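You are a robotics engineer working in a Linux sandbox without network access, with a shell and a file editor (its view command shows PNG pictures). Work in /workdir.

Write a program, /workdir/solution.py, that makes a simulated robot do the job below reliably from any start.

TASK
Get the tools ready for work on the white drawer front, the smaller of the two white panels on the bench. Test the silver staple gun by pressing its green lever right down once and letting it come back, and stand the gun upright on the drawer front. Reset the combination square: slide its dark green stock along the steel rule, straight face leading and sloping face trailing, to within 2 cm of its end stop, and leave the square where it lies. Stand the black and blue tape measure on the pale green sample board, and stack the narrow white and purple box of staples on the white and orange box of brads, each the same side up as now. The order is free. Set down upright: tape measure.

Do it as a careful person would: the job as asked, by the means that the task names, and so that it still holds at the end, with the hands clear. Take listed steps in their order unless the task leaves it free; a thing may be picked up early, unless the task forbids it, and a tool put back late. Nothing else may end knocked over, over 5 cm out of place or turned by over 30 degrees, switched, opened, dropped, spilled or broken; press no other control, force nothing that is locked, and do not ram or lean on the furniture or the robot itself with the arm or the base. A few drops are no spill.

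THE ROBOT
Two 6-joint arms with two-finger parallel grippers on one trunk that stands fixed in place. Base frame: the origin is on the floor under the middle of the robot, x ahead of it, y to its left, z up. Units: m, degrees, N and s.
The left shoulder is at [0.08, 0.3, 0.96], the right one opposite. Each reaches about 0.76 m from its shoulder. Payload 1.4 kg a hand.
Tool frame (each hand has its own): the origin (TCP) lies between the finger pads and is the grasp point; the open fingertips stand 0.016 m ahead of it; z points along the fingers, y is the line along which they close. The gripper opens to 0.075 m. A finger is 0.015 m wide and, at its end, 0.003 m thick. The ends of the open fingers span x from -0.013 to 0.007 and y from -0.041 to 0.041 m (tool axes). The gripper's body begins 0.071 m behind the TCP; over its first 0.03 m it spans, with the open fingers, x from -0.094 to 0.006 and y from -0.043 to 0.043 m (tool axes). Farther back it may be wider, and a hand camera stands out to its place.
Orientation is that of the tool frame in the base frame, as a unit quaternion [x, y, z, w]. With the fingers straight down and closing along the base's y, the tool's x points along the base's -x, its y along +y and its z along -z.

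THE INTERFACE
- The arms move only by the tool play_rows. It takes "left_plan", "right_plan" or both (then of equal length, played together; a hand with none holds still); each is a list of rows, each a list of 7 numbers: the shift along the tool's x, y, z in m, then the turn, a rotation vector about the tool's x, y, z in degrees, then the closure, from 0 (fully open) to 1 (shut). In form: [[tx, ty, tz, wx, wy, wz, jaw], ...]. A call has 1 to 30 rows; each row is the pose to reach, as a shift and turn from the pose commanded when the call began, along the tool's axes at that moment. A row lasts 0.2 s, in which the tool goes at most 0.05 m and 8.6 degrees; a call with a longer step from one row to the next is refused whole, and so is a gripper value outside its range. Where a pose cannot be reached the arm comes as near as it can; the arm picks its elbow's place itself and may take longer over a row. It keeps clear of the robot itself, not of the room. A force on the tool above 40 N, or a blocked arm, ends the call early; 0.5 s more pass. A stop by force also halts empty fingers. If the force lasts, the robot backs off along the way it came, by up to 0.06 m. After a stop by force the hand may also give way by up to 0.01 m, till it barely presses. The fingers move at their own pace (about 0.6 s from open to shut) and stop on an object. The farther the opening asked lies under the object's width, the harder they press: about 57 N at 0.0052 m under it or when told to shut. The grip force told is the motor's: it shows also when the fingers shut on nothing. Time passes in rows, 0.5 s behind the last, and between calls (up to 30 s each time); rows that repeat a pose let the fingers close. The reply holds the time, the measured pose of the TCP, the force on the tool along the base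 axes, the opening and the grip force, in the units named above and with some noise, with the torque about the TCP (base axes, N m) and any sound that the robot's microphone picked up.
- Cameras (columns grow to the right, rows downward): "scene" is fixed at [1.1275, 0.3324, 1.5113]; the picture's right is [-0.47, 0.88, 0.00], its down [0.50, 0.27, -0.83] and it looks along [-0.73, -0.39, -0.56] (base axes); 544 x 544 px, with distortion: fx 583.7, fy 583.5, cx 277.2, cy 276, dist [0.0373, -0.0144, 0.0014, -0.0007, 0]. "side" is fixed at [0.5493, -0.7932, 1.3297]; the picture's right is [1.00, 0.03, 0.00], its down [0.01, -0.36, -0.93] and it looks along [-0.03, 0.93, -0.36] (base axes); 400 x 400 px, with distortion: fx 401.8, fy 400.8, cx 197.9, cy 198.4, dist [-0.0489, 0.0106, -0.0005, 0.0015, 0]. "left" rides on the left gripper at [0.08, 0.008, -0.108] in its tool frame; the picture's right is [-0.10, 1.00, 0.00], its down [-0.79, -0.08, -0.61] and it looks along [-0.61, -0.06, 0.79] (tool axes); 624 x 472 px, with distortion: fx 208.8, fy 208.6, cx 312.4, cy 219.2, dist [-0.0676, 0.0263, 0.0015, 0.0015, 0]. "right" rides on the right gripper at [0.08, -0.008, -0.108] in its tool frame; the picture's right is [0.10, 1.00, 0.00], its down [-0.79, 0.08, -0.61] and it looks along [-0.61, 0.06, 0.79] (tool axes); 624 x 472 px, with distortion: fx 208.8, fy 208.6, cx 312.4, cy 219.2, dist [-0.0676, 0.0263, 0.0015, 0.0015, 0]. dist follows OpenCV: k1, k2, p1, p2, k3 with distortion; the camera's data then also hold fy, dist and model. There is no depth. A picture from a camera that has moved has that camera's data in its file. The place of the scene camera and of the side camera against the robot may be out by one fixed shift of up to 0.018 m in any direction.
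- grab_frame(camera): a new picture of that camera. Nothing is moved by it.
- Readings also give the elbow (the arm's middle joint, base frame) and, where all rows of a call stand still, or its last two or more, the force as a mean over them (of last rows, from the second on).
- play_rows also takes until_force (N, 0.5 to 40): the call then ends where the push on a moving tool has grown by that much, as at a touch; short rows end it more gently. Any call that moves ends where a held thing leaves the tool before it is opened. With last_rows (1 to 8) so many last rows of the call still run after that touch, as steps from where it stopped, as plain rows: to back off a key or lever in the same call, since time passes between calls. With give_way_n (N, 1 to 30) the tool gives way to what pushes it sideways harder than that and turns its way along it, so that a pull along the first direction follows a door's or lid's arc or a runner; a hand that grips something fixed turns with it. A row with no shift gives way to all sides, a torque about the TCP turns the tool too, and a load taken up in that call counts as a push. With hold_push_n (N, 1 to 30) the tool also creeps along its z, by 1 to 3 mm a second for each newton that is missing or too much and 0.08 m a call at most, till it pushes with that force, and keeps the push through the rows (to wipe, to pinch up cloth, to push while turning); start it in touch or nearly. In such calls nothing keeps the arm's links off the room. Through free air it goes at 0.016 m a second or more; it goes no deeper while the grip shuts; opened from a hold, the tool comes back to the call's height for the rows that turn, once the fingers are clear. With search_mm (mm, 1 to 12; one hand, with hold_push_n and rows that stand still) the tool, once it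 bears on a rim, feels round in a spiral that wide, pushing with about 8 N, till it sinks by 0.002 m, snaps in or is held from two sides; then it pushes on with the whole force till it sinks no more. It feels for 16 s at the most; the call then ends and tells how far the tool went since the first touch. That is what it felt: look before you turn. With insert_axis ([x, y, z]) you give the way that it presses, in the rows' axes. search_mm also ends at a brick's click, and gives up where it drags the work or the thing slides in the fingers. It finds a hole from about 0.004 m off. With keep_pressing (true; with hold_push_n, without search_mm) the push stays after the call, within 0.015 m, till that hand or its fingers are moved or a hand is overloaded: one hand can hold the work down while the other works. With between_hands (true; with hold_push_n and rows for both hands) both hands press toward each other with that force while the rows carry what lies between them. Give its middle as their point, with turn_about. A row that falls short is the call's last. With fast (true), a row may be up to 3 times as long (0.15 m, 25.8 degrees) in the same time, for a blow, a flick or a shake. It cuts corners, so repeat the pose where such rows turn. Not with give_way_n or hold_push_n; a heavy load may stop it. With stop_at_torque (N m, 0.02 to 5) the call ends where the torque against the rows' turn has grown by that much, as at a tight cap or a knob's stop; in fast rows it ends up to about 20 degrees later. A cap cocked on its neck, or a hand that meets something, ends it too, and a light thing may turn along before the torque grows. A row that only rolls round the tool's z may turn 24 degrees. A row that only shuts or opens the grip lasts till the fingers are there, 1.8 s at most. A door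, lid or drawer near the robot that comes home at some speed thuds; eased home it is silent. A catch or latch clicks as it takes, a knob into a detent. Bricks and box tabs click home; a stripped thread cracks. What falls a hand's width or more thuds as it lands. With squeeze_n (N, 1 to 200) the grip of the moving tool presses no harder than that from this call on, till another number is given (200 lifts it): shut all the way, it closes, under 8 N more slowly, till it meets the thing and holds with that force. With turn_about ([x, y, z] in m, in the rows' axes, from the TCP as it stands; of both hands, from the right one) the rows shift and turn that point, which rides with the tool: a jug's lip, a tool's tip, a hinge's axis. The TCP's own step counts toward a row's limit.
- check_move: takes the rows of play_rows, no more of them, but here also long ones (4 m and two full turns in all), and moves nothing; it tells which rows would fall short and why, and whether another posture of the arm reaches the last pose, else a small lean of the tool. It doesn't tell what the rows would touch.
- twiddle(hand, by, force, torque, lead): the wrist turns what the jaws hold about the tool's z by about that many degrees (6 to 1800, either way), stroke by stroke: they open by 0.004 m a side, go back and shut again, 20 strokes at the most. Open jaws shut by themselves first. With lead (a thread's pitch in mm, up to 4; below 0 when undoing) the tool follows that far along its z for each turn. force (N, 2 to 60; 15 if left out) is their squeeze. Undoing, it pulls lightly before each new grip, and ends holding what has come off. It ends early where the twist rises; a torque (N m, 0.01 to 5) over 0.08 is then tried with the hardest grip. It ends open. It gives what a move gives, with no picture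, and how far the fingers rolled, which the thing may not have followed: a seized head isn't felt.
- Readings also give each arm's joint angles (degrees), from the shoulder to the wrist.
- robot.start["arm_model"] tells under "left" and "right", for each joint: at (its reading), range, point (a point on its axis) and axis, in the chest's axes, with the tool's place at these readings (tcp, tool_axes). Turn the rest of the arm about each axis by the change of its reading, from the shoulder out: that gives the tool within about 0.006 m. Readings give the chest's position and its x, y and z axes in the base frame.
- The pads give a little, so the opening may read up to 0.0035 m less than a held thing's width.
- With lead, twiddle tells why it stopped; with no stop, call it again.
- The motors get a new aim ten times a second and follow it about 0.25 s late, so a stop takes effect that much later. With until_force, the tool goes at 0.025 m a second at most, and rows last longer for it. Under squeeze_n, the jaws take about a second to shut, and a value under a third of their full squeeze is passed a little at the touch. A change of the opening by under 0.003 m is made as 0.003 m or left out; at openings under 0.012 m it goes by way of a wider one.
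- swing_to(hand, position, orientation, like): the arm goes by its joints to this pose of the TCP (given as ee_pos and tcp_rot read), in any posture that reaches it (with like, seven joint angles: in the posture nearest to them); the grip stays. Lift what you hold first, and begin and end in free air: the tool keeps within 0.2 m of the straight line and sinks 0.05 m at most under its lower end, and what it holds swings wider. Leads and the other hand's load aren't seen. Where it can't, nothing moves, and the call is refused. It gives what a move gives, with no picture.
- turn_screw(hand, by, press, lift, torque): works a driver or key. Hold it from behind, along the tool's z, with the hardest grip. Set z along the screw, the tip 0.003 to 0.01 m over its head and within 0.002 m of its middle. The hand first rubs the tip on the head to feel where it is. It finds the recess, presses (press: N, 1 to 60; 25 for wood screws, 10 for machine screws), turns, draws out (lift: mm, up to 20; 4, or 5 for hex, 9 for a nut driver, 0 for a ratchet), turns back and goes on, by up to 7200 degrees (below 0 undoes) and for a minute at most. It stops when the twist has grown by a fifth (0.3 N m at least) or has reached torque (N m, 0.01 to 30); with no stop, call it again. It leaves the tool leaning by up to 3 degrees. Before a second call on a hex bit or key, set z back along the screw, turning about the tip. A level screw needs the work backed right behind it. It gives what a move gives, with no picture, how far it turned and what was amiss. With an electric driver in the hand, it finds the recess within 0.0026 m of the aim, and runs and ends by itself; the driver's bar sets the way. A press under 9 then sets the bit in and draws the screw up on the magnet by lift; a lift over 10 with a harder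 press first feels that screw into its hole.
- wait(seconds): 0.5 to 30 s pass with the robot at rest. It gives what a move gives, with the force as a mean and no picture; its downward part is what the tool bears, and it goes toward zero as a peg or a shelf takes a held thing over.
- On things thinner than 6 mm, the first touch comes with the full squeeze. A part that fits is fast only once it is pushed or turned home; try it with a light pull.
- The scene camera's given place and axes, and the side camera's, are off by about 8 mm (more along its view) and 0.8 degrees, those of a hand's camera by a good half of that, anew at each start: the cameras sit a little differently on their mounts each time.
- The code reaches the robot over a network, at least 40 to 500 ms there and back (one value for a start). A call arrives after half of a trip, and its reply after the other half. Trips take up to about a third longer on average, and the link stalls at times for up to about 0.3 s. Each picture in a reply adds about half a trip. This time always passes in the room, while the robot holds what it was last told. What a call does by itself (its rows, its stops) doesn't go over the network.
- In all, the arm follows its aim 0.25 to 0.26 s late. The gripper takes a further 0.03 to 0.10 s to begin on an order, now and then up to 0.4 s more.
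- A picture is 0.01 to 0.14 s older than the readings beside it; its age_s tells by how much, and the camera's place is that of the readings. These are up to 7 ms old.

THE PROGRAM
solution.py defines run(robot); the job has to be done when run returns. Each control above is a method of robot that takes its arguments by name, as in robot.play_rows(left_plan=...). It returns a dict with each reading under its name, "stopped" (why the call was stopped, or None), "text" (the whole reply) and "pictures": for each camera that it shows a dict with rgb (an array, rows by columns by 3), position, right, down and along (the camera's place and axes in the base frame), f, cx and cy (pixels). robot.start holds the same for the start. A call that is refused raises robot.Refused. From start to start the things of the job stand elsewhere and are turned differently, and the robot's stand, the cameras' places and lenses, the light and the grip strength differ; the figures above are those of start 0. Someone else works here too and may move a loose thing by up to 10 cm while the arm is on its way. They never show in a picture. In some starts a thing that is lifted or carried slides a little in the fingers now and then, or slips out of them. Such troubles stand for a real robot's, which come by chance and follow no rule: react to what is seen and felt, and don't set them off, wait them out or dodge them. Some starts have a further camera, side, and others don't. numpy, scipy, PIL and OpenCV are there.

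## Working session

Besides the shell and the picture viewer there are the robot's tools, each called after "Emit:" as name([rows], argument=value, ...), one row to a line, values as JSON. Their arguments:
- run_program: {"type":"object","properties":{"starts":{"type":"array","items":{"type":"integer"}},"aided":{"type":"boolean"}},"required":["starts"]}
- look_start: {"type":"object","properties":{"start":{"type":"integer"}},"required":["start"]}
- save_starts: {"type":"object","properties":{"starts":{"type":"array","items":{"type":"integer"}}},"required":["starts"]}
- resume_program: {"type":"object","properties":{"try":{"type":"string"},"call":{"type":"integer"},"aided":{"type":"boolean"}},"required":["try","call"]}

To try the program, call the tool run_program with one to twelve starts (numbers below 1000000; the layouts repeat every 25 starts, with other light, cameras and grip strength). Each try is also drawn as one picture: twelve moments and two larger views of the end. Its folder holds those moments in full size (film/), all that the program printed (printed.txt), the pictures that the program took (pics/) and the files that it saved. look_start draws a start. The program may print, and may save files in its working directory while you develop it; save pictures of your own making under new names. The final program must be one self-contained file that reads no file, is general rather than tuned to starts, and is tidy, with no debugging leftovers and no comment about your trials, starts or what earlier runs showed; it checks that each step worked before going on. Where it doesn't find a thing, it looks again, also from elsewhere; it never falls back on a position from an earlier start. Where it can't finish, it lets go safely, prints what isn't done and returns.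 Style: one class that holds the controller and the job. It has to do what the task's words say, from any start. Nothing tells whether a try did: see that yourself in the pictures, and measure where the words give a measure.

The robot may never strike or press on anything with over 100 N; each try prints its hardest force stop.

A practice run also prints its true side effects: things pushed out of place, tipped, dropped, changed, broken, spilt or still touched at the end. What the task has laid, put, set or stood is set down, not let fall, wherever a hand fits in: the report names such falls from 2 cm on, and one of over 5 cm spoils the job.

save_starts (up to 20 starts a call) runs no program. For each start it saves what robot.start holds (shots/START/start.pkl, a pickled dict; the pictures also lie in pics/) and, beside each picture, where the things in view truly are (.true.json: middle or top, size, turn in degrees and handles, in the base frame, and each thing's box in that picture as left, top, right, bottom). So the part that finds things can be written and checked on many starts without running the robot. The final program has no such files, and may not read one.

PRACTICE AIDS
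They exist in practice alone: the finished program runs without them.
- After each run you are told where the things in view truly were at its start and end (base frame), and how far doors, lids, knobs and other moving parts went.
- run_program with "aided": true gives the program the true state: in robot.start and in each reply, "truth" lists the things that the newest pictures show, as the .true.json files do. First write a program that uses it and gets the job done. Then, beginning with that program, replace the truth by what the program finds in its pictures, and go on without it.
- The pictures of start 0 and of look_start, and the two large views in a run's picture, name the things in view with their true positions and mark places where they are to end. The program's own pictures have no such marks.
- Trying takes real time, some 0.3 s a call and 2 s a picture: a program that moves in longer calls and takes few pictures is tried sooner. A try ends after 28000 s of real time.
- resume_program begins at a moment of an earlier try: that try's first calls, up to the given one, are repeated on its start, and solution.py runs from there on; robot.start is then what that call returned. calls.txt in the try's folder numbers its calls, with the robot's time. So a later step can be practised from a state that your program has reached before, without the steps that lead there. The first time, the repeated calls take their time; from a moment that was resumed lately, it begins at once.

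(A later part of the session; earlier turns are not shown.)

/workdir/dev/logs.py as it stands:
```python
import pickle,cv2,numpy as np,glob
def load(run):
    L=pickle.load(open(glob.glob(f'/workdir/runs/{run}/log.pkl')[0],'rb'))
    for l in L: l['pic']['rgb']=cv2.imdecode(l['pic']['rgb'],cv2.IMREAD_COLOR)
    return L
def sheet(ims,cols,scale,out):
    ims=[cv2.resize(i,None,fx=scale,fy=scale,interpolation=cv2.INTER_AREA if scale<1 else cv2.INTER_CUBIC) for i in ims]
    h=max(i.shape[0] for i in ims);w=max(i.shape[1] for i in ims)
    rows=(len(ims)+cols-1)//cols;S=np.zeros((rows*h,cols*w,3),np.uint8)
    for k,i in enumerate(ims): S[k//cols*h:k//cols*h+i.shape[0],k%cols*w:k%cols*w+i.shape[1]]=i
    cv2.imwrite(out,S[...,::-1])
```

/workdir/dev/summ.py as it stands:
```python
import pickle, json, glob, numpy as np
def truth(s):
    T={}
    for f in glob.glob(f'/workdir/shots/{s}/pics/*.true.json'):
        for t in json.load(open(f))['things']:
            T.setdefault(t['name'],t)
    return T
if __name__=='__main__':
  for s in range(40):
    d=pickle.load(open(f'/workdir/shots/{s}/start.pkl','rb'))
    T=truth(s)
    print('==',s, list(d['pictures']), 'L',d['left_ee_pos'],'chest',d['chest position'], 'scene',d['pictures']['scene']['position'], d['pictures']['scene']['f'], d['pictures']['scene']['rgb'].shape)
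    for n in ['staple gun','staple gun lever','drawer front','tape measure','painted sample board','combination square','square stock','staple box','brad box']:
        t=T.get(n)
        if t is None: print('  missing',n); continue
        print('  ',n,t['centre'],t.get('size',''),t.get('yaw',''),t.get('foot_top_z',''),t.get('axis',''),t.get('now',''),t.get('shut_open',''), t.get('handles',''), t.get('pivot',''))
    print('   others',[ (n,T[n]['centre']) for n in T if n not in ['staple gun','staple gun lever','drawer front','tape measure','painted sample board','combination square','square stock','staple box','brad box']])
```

View /workdir/view/a.png

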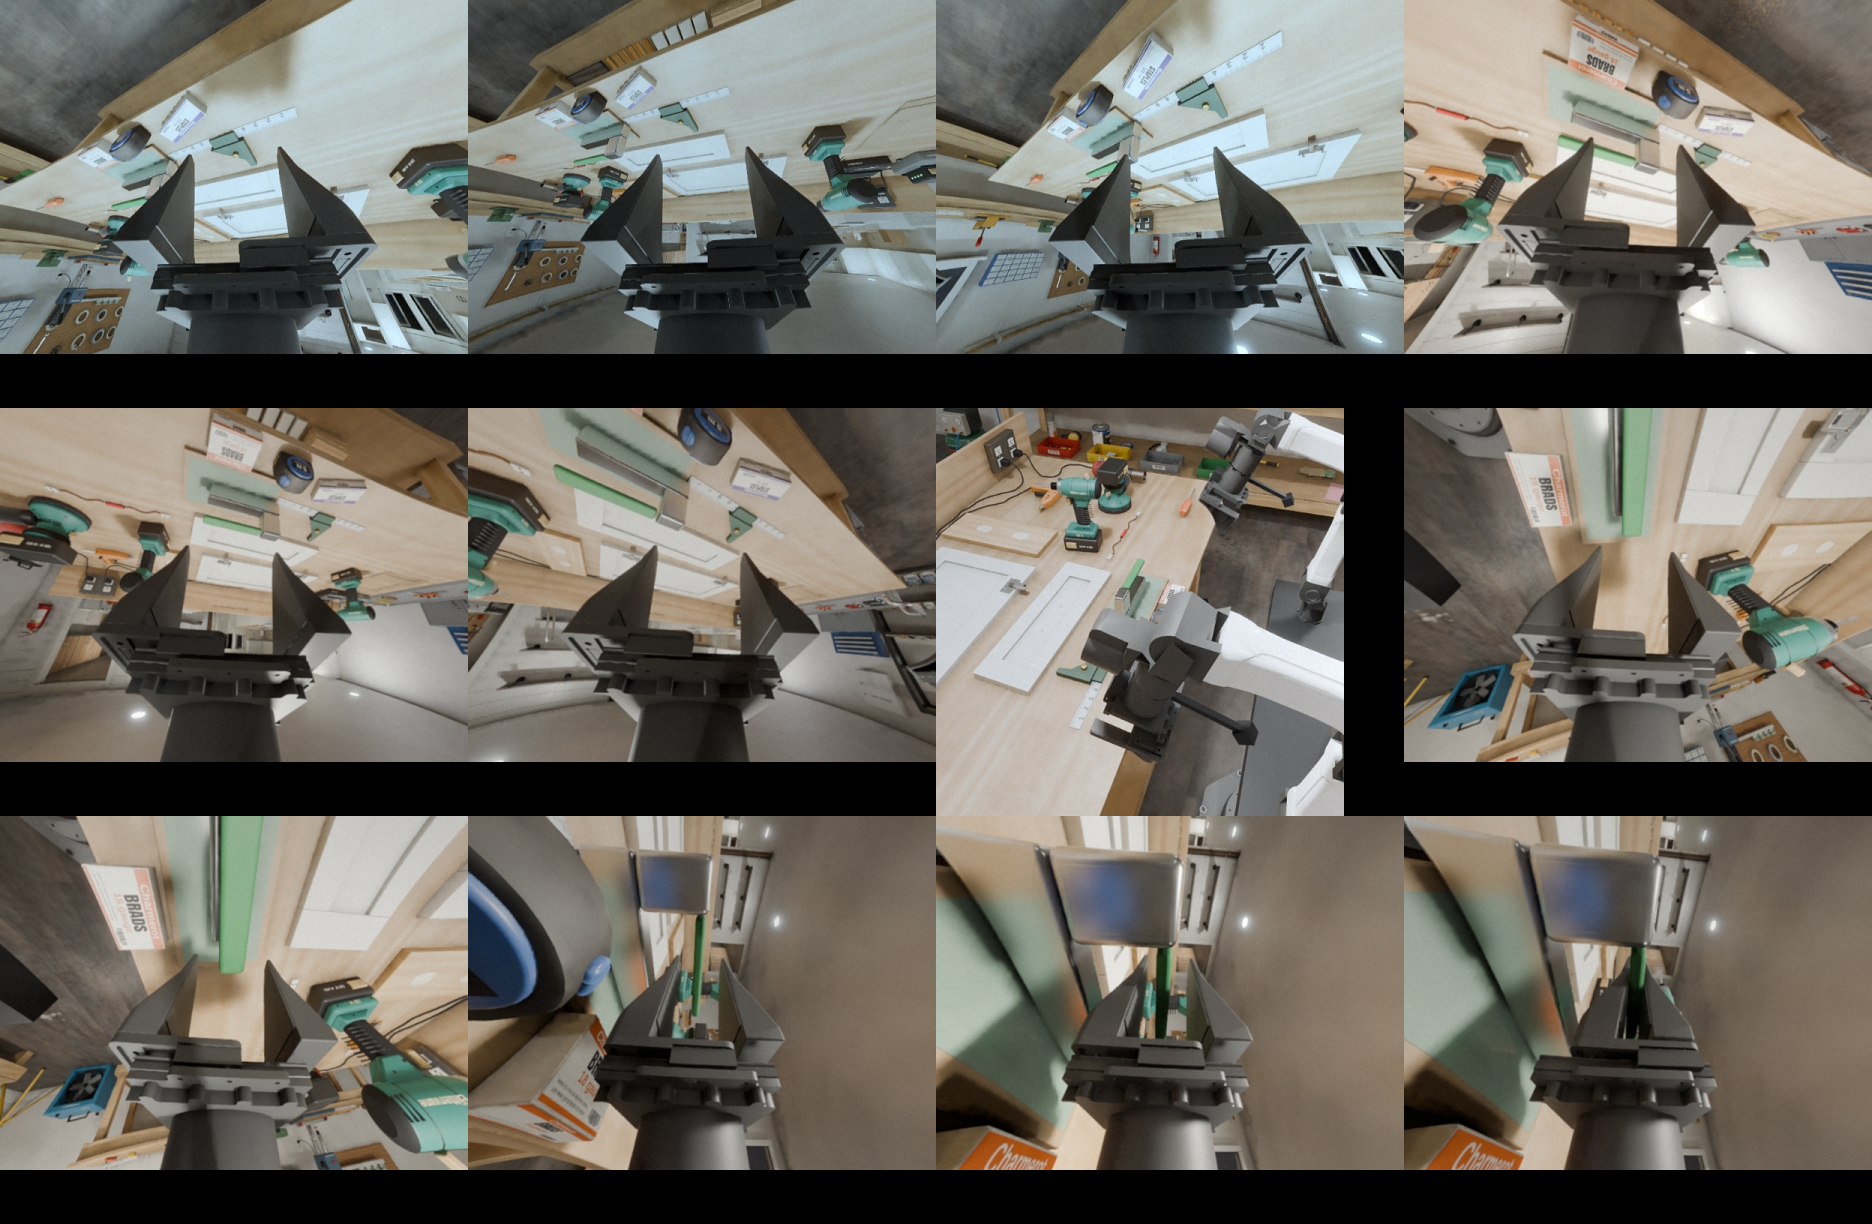

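```bash
cd /workdir; cp -r src src_aided; python - <<'E'
import pickle,sys,numpy as np
sys.path.insert(0,'dev')
from summ import truth
for n in range(0,40):
    s=pickle.load(open(f'shots/{n}/start.pkl','rb'));T=truth(n)
    k=[k for k in s if 'chest' in k]
    if n in(0,): print(k, s.keys(), s['pictures'].keys(), s['pictures']['left'].keys())
    print(n,np.round(s[k[0]],3),[ (x[:5],T[x]['foot_top_z'][0]) for x in T if x in('staple gun','tape measure')],T.get('square stock',{}).get('now'),np.round(s['pictures']['scene']['position'],2),s['pictures']['scene']['rgb'].shape[:2],round(s['pictures']['scene']['f']),s['pictures']['left']['rgb'].shape[:2],round(s['pictures']['left']['f']),'side' in s['pictures']) if n%2==0 else 0
E
cat runs/016_start15/notes.txt | tail -22
```

```text
['chest position', 'chest axes'] dict_keys(['stopped', 'text', 'clock', 'left_ee_pos', 'left_tcp_rot', 'left_wrist_force', 'left_ft_torque', 'left_width', 'left_grip_force', 'left_joint angles', 'left_elbow', 'right_ee_pos', 'right_tcp_rot', 'right_wrist_force', 'right_ft_torque', 'right_width', 'right_grip_force', 'right_joint angles', 'right_elbow', 'chest position', 'chest axes', 'pictures', 'arm_model']) dict_keys(['scene', 'right', 'left', 'side']) dict_keys(['position', 'right', 'down', 'along', 'f', 'cx', 'cy', 'fy', 'dist', 'model', 'age_s', 'rgb'])
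0 [-0.    0.    0.96] [('stapl', 0.892), ('tape ', 0.88)] 0.08 [1.13 0.33 1.51] (544, 544) 584 (472, 624) 209 True
2 [0.   0.   0.96] [('stapl', 0.892), ('tape ', 0.88)] 0.08 [0.96 0.32 1.7 ] (544, 544) 608 (472, 624) 209 True
4 [-0.    0.    0.96] [('stapl', 0.892), ('tape ', 0.88)] 0.08 [1.14 0.28 1.61] (544, 544) 616 (472, 624) 209 True
6 [-0.    0.    0.96] [('stapl', 0.892), ('tape ', 0.88)] 0.08 [ 1.13 -0.22  1.58] (544, 544) 577 (472, 624) 209 True
8 [-0.   -0.    0.96] [('stapl', 0.892), ('tape ', 0.88)] 0.08 [ 1.16 -0.07  1.57] (544, 544) 600 (472, 624) 209 True
10 [ 0.   -0.    0.96] [('stapl', 0.892), ('tape ', 0.88)] 0.08 [0.82 0.55 1.63] (544, 544) 605 (472, 624) 209 True
12 [0.   0.   0.96] [('stapl', 0.892), ('tape ', 0.88)] 0.08 [ 1.13 -0.04  1.59] (544, 544) 585 (472, 624) 209 True
14 [-0.    0.    0.96] [('stapl', 0.892), ('tape ', 0.88)] 0.08 [0.98 0.36 1.71] (544, 544) 584 (472, 624) 209 True
16 [ 0.   -0.    0.96] [('stapl', 0.892), ('tape ', 0.88)] 0.08 [ 0.73 -0.64  1.57] (544, 544) 580 (472, 624) 209 True
18 [0.   0.   0.96] [('stapl', 0.892), ('tape ', 0.88)] 0.08 [ 0.88 -0.47  1.66] (544, 544) 586 (472, 624) 209 True
20 [ 0.   -0.    0.96] [('stapl', 0.892), ('tape ', 0.88)] 0.08 [1.01 0.12 1.76] (544, 544) 660 (472, 624) 209 True
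22 [ 0.   -0.    0.96] [('stapl', 0.892), ('tape ', 0.88)] 0.08 [1.12 0.38 1.52] (544, 544) 552 (472, 624) 209 True
24 [-0.    0.    0.96] [('stapl', 0.892), ('tape ', 0.88)] 0.08 [0.88 0.53 1.6 ] (544, 544) 614 (472, 624) 209 True
26 [ 0.   -0.    0.96] [('stapl', 0.892), ('tape ', 0.88)] 0.08 [0.29 0.62 1.66] (544, 544) 697 (472, 624) 209 True
28 [-0.   -0.    0.96] [('stapl', 0.892), ('tape ', 0.88)] 0.08 [ 1.31 -0.27  1.97] (544, 544) 734 (472, 624) 209 True
30 [-0.   -0.    0.96] [('stapl', 0.892), ('tape ', 0.88)] 0.08 [ 1.12 -0.03  1.63] (544, 544) 566 (472, 624) 209 True
32 [-0.   -0.    0.96] [('stapl', 0.892), ('tape ', 0.88)] 0.08 [0.08 0.73 1.92] (544, 544) 734 (472, 624) 209 True
34 [-0.    0.    0.96] [('stapl', 0.892), ('tape ', 0.88)] 0.08 [ 0.16 -0.48  1.72] (544, 544) 591 (472, 624) 209 True
36 [0.   0.   0.96] [('stapl', 0.892), ('tape ', 0.88)] 0.08 [0.81 0.63 1.53] (544, 544) 583 (472, 624) 209 True
38 [0.   0.   0.96] [('stapl', 0.892), ('tape ', 0.88)] 0.08 [0.81 0.57 1.64] (544, 544) 635 (472, 624) 209 True
TEXT 163.2 ['stops so far: 1, the hardest at 40 N'] 
TEXT 166.4 ['stops so far: 1, the hardest at 40 N'] 
TEXT 169.5 ['stops so far: 1, the hardest at 40 N'] 
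TEXT 173.6 ['stops so far: 1, the hardest at 40 N'] 
TEXT 175.7 ['stops so far: 1, the hardest at 40 N'] 
  pinned     err [-0.8 -0.8  2. ] dq [ 0.1  0.2 -0.9  1.1 -0.4 -0.1] defl [-0.2 -2.4 -2.4  0.4  2.8  0.6] Fz 8.3 w 0.0 [0.52, 0.03, 0.881] -90.0 0  
TEXT 177.4 ['stops so far: 1, the hardest at 40 N'] 
TEXT 180.6 ['stops so far: 1, the hardest at 40 N'] 
TEXT 183.7 ['stops so far: 1, the hardest at 40 N'] 
TEXT 185.2 ['stops so far: 1, the hardest at 40 N'] 
  hooked     err [-1.3  0.3  5.7] dq [-0.  -0.4 -0.7  1.  -0.2  0.3] defl [-0.2 -0.  -1.4  0.6 -0.   0.2] Fz 5.7 w 0.0747 [0.559, 0.041, 0.888] 0.08  [0.52, 0.03, 0.881] 
TEXT 186.8 ['stops so far: 1, the hardest at 40 N'] 
  touched    err [-0.9 -6.6  4.7] dq [-0.5 -0.3 -0.5 -0.1 -0.5 -0.1] defl [-2.1 -0.  -1.6 -3.5 -3.3 -1.4] Fz 3.0 w 0.0751 [0.559, 0.041, 0.888] 0.08  [0.52, 0.03, 0.881] 
TEXT 191.3 ['stops so far: 1, the hardest at 40 N'] 
  slid       err [ 4.9 -8.5  7.4] dq [-0.5 -0.3 -0.8 -0.9 -0.1 -0.6] defl [-2.1  0.  -1.9 -3.8 -3.2 -1.9] Fz 3.8 w 0.0751 [0.56, 0.11, 0.888] 0.0118  [0.521, 0.031, 0.881] 
TEXT 193.0 ['stops so far: 1, the hardest at 40 N'] 
TEXT 195.0 ['stops so far: 1, the hardest at 40 N'] 
TEXT 196.9 ['stops so far: 1, the hardest at 40 N'] 
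TEXT 198.9 ['stops so far: 1, the hardest at 40 N'] 
  done       err [1.5 2.1 2.3] dq [ 0.1  0.5 -1.2  0.4  0.3  0.1] defl [-0.1 -0.  -0.3  0.   0.5 -0.1] Fz -1.1 w 0.0 [0.521, 0.031, 0.881] -90.0 0  
TEXT 202.4 ['stops so far: 1, the hardest at 40 N'] 
TEXT 205.8 ['stops so far: 1, the hardest at 40 N'] 
```

```bash
cd /workdir; grep -v "^TEXT.*stops so far" runs/016_start15/notes.txt | sed -n '/stack_boxes/,/reset_square/p'; grep -n "139\.\|138\.\|137\.\|14[0-2]\." runs/016_start15/calls.txt | cut -c1-200; grep -B1 -A1 "passed its" runs/016_start15/notes.txt; cat runs/016_start15/printed.txt; echo; grep -v "^TEXT.*stops so far" runs/016_start8/notes.txt | sed -n '/stack_boxes/,/reset_square/p'; cat runs/016_start8/printed.txt
```

```text
stack_boxes
FAILED stopped in row 6 (right hand): the force on the tool passed its limit at 40 N (the readings are from after the stop); the commanded pose is now the measured one
  failed     err [ 0.  0. -0.] dq [0. 0. 0. 0. 0. 0.] defl [0. 0. 0. 0. 0. 0.] Fz 0.3 w 0.0696 [0.694, -0.178, 0.941] -92.0 0 -0.0 
reset_square
77:77 137.5 s play_rows
78:78 137.5 s grab_frame
79:79 139.1 s play_rows
80:80 139.2 s grab_frame
81:81 139.3 s grab_frame
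82:82 140.8 s wait
83:83 140.9 s grab_frame
84:84 142.3 s play_rows
stack_boxes
TEXT 139.1 ['stops so far: 1, the hardest at 40 N', 'stopped in row 6 (right hand): the force on the tool passed its limit at 40 N (the readings are from after the stop); the commanded pose is now the measured one'] 
FAILED stopped in row 6 (right hand): the force on the tool passed its limit at 40 N (the readings are from after the stop); the commanded pose is now the measured one
  failed     err [ 0.  0. -0.] dq [0. 0. 0. 0. 0. 0.] defl [0. 0. 0. 0. 0. 0.] Fz 0.3 w 0.0696 [0.694, -0.178, 0.941] -92.0 0 -0.0 
tape right 0.6 tilt -15.0 0.07 0.037 turn -15.0 
staples right 2.2 tilt -22.0 0.07 0.019 turn -64.0 
FAILED stack_boxes stopped in row 6 (right hand): the force on the tool passed its limit at 40 N (the readings are from after the stop); the commanded pose is now the measured one

stack_boxes
  taken      err [ 1.  -1.2  0.4] dq [ 0.1 -0.1  0.  -0.3 -0.3  0.1] defl [ 0.2 -0.2 -0.6  0.2  0.1  0.4] Fz 2.7 w 0.0395 [0.45, 0.112, 0.892] -130.0 0  
  lifted     err [ 1.6 -1.3  0.6] dq [-0.1  0.1 -0.2 -0.3  0.1  0. ] defl [-0.1  1.3  0.7 -0.3  0.1  0. ] Fz -3.8 w 0.0395 [0.451, 0.111, 0.907] -130.0 0  
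  over       err [-0.6  0.8 -0.6] dq [-0.   0.1  0.   0.2  0.1  0.1] defl [-0.   0.7  0.2  0.   0.1 -0. ] Fz -0.2 w 0.0395 [0.432, 0.053, 0.906] -89.0 3  
  low        err [-0.6  1.  -0.5] dq [-0.   0.2 -0.2  0.4  0.1  0.1] defl [-0.   1.  -0.5  0.5  0.1  0. ] Fz 1.3 w 0.0395 [0.432, 0.053, 0.895] -89.0 3  
  down       err [-1.   0.5  4.3] dq [ 0.  -0.1 -0.8  1.1 -0.1  0.1] defl [-0.  -0.2 -1.7  1.4  0.1 -0. ] Fz 4.6 w 0.0395 [0.432, 0.053, 0.895] -89.0 3  
  left       err [-1.2  0.7 -4.1] dq [-0.   0.2  0.6 -0.2 -0.   0.1] defl [-0.2 -0.8  0.7 -0.5  0.4 -0.2] Fz -2.4 w 0.0695 [0.432, 0.053, 0.892] -89.0 0  
  taken      err [ 0.5 -0.7  1.9] dq [-0.1 -0.  -0.4  0.4  0.  -0.2] defl [ 0.   0.2 -0.2  0.2 -0.2  0.1] Fz 0.4 w 0.04 [0.427, 0.053, 0.893] -89.0 0  
  lifted     err [3.3 0.4 3.8] dq [-0.2 -0.2 -0.5 -0.3  0.1 -0.3] defl [ 0.   0.4  0.8 -0.2 -0.5  0.1] Fz -1.5 w 0.04 [0.427, 0.053, 0.94] -89.0 1  
TEXT 244.5 ['stopped in row 13 (right hand): the held thing left the tool; the commanded pose is now the measured one'] 
FAILED stopped in row 13 (right hand): the held thing left the tool; the commanded pose is now the measured one
  failed     err [-0. -0.  0.] dq [0. 0. 0. 0. 0. 0.] defl [0. 0. 0. 0. 0. 0.] Fz 0.7 w 0.0 [0.53, -0.146, 0.942] -91.0 0 -0.0 
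reset_square
FAILED stand_gun the fingers didn't close on the gun
tape left 3.3 tilt -30.0 0.07 0.035 turn -37.0 [ 0.42   -0.0858]
FAILED stand_tape there is no way to move the tape
staples left 6.1 tilt 8.0 0.07 0.021 turn 42.0 [0.435  0.0495]
staples right 2.6 tilt -22.0 0.07 0.019 turn -3.0 
FAILED stack_boxes stopped in row 13 (right hand): the held thing left the tool; the commanded pose is now the measured one
```

```bash
cd /workdir/dev; python -c "
from logs import *
ims=[]
for r in ('016_start15','016_start8'):
  L=load(r)
  k=[i for i,l in enumerate(L) if l['tag']=='failed' and l['cam']=='left'][-1]
  print([(l['tag'],l['cam']) for l in L[k-1:k+3]])
  for l in L[k-1],L[k+1]:
    print(l['read']['right_ee_pos'],l['read']['right_tcp_rot'],l['read']['right_joint angles'],{n:(t['centre'],t.get('yaw')) for n,t in l['truth'].items() if n in('staple gun','tape measure','staple box','brad box')})
  ims+=[L[i]['pic']['rgb'] for i in (k-1,k+1,k+2)]
sheet(ims,3,0.9,'/workdir/view/a.png')
"
```

```text
[('stack_boxes:staples', 'right'), ('failed', 'left'), ('failed', 'right'), ('failed', 'scene')]
[0.435, 0.058, 0.9277] [0.098, 0.975, -0.01, 0.2] [45.8, 56.3, 0.0, 32.9, 76.8, 108.7, 54.9] {'staple gun': ([0.694, -0.178, 0.941], -92.0), 'tape measure': ([0.528, -0.231, 0.925], -104.0), 'staple box': ([0.446, 0.056, 0.892], 169.0), 'brad box': ([0.43, -0.26, 0.895], -90.0)}
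[0.442, 0.0577, 0.9007] [0.095, 0.976, -0.018, 0.196] [45.2, 58.2, 0.0, 35.5, 73.2, 108.6, 54.1] {'staple gun': ([0.694, -0.178, 0.941], -92.0), 'tape measure': ([0.528, -0.231, 0.925], -104.0), 'staple box': ([0.446, 0.056, 0.892], 169.0), 'brad box': ([0.43, -0.26, 0.895], -90.0)}
[('stack_boxes:staples', 'right'), ('failed', 'left'), ('failed', 'right'), ('failed', 'scene')]
[0.4353, 0.0509, 0.9497] [0.7, -0.685, -0.139, -0.145] [41.1, 55.0, 0.0, 30.4, 78.8, 72.9, -47.8] {'staple gun': ([0.53, -0.146, 0.942], -91.0), 'tape measure': ([0.417, -0.083, 0.913], 91.0), 'staple box': ([0.427, 0.053, 0.94], -89.0), 'brad box': ([0.42, -0.218, 0.895], 88.0)}
[0.4321, -0.0512, 0.9562] [0.694, -0.689, -0.137, -0.156] [31.1, 31.8, 0.0, 68.9, 65.2, 70.5, -56.9] {'staple gun': ([0.53, -0.146, 0.942], -91.0), 'tape measure': ([0.417, -0.085, 0.913], 90.0), 'staple box': ([0.43, 0.004, 0.892], -95.0), 'brad box': ([0.42, -0.218, 0.895], 88.0)}
```

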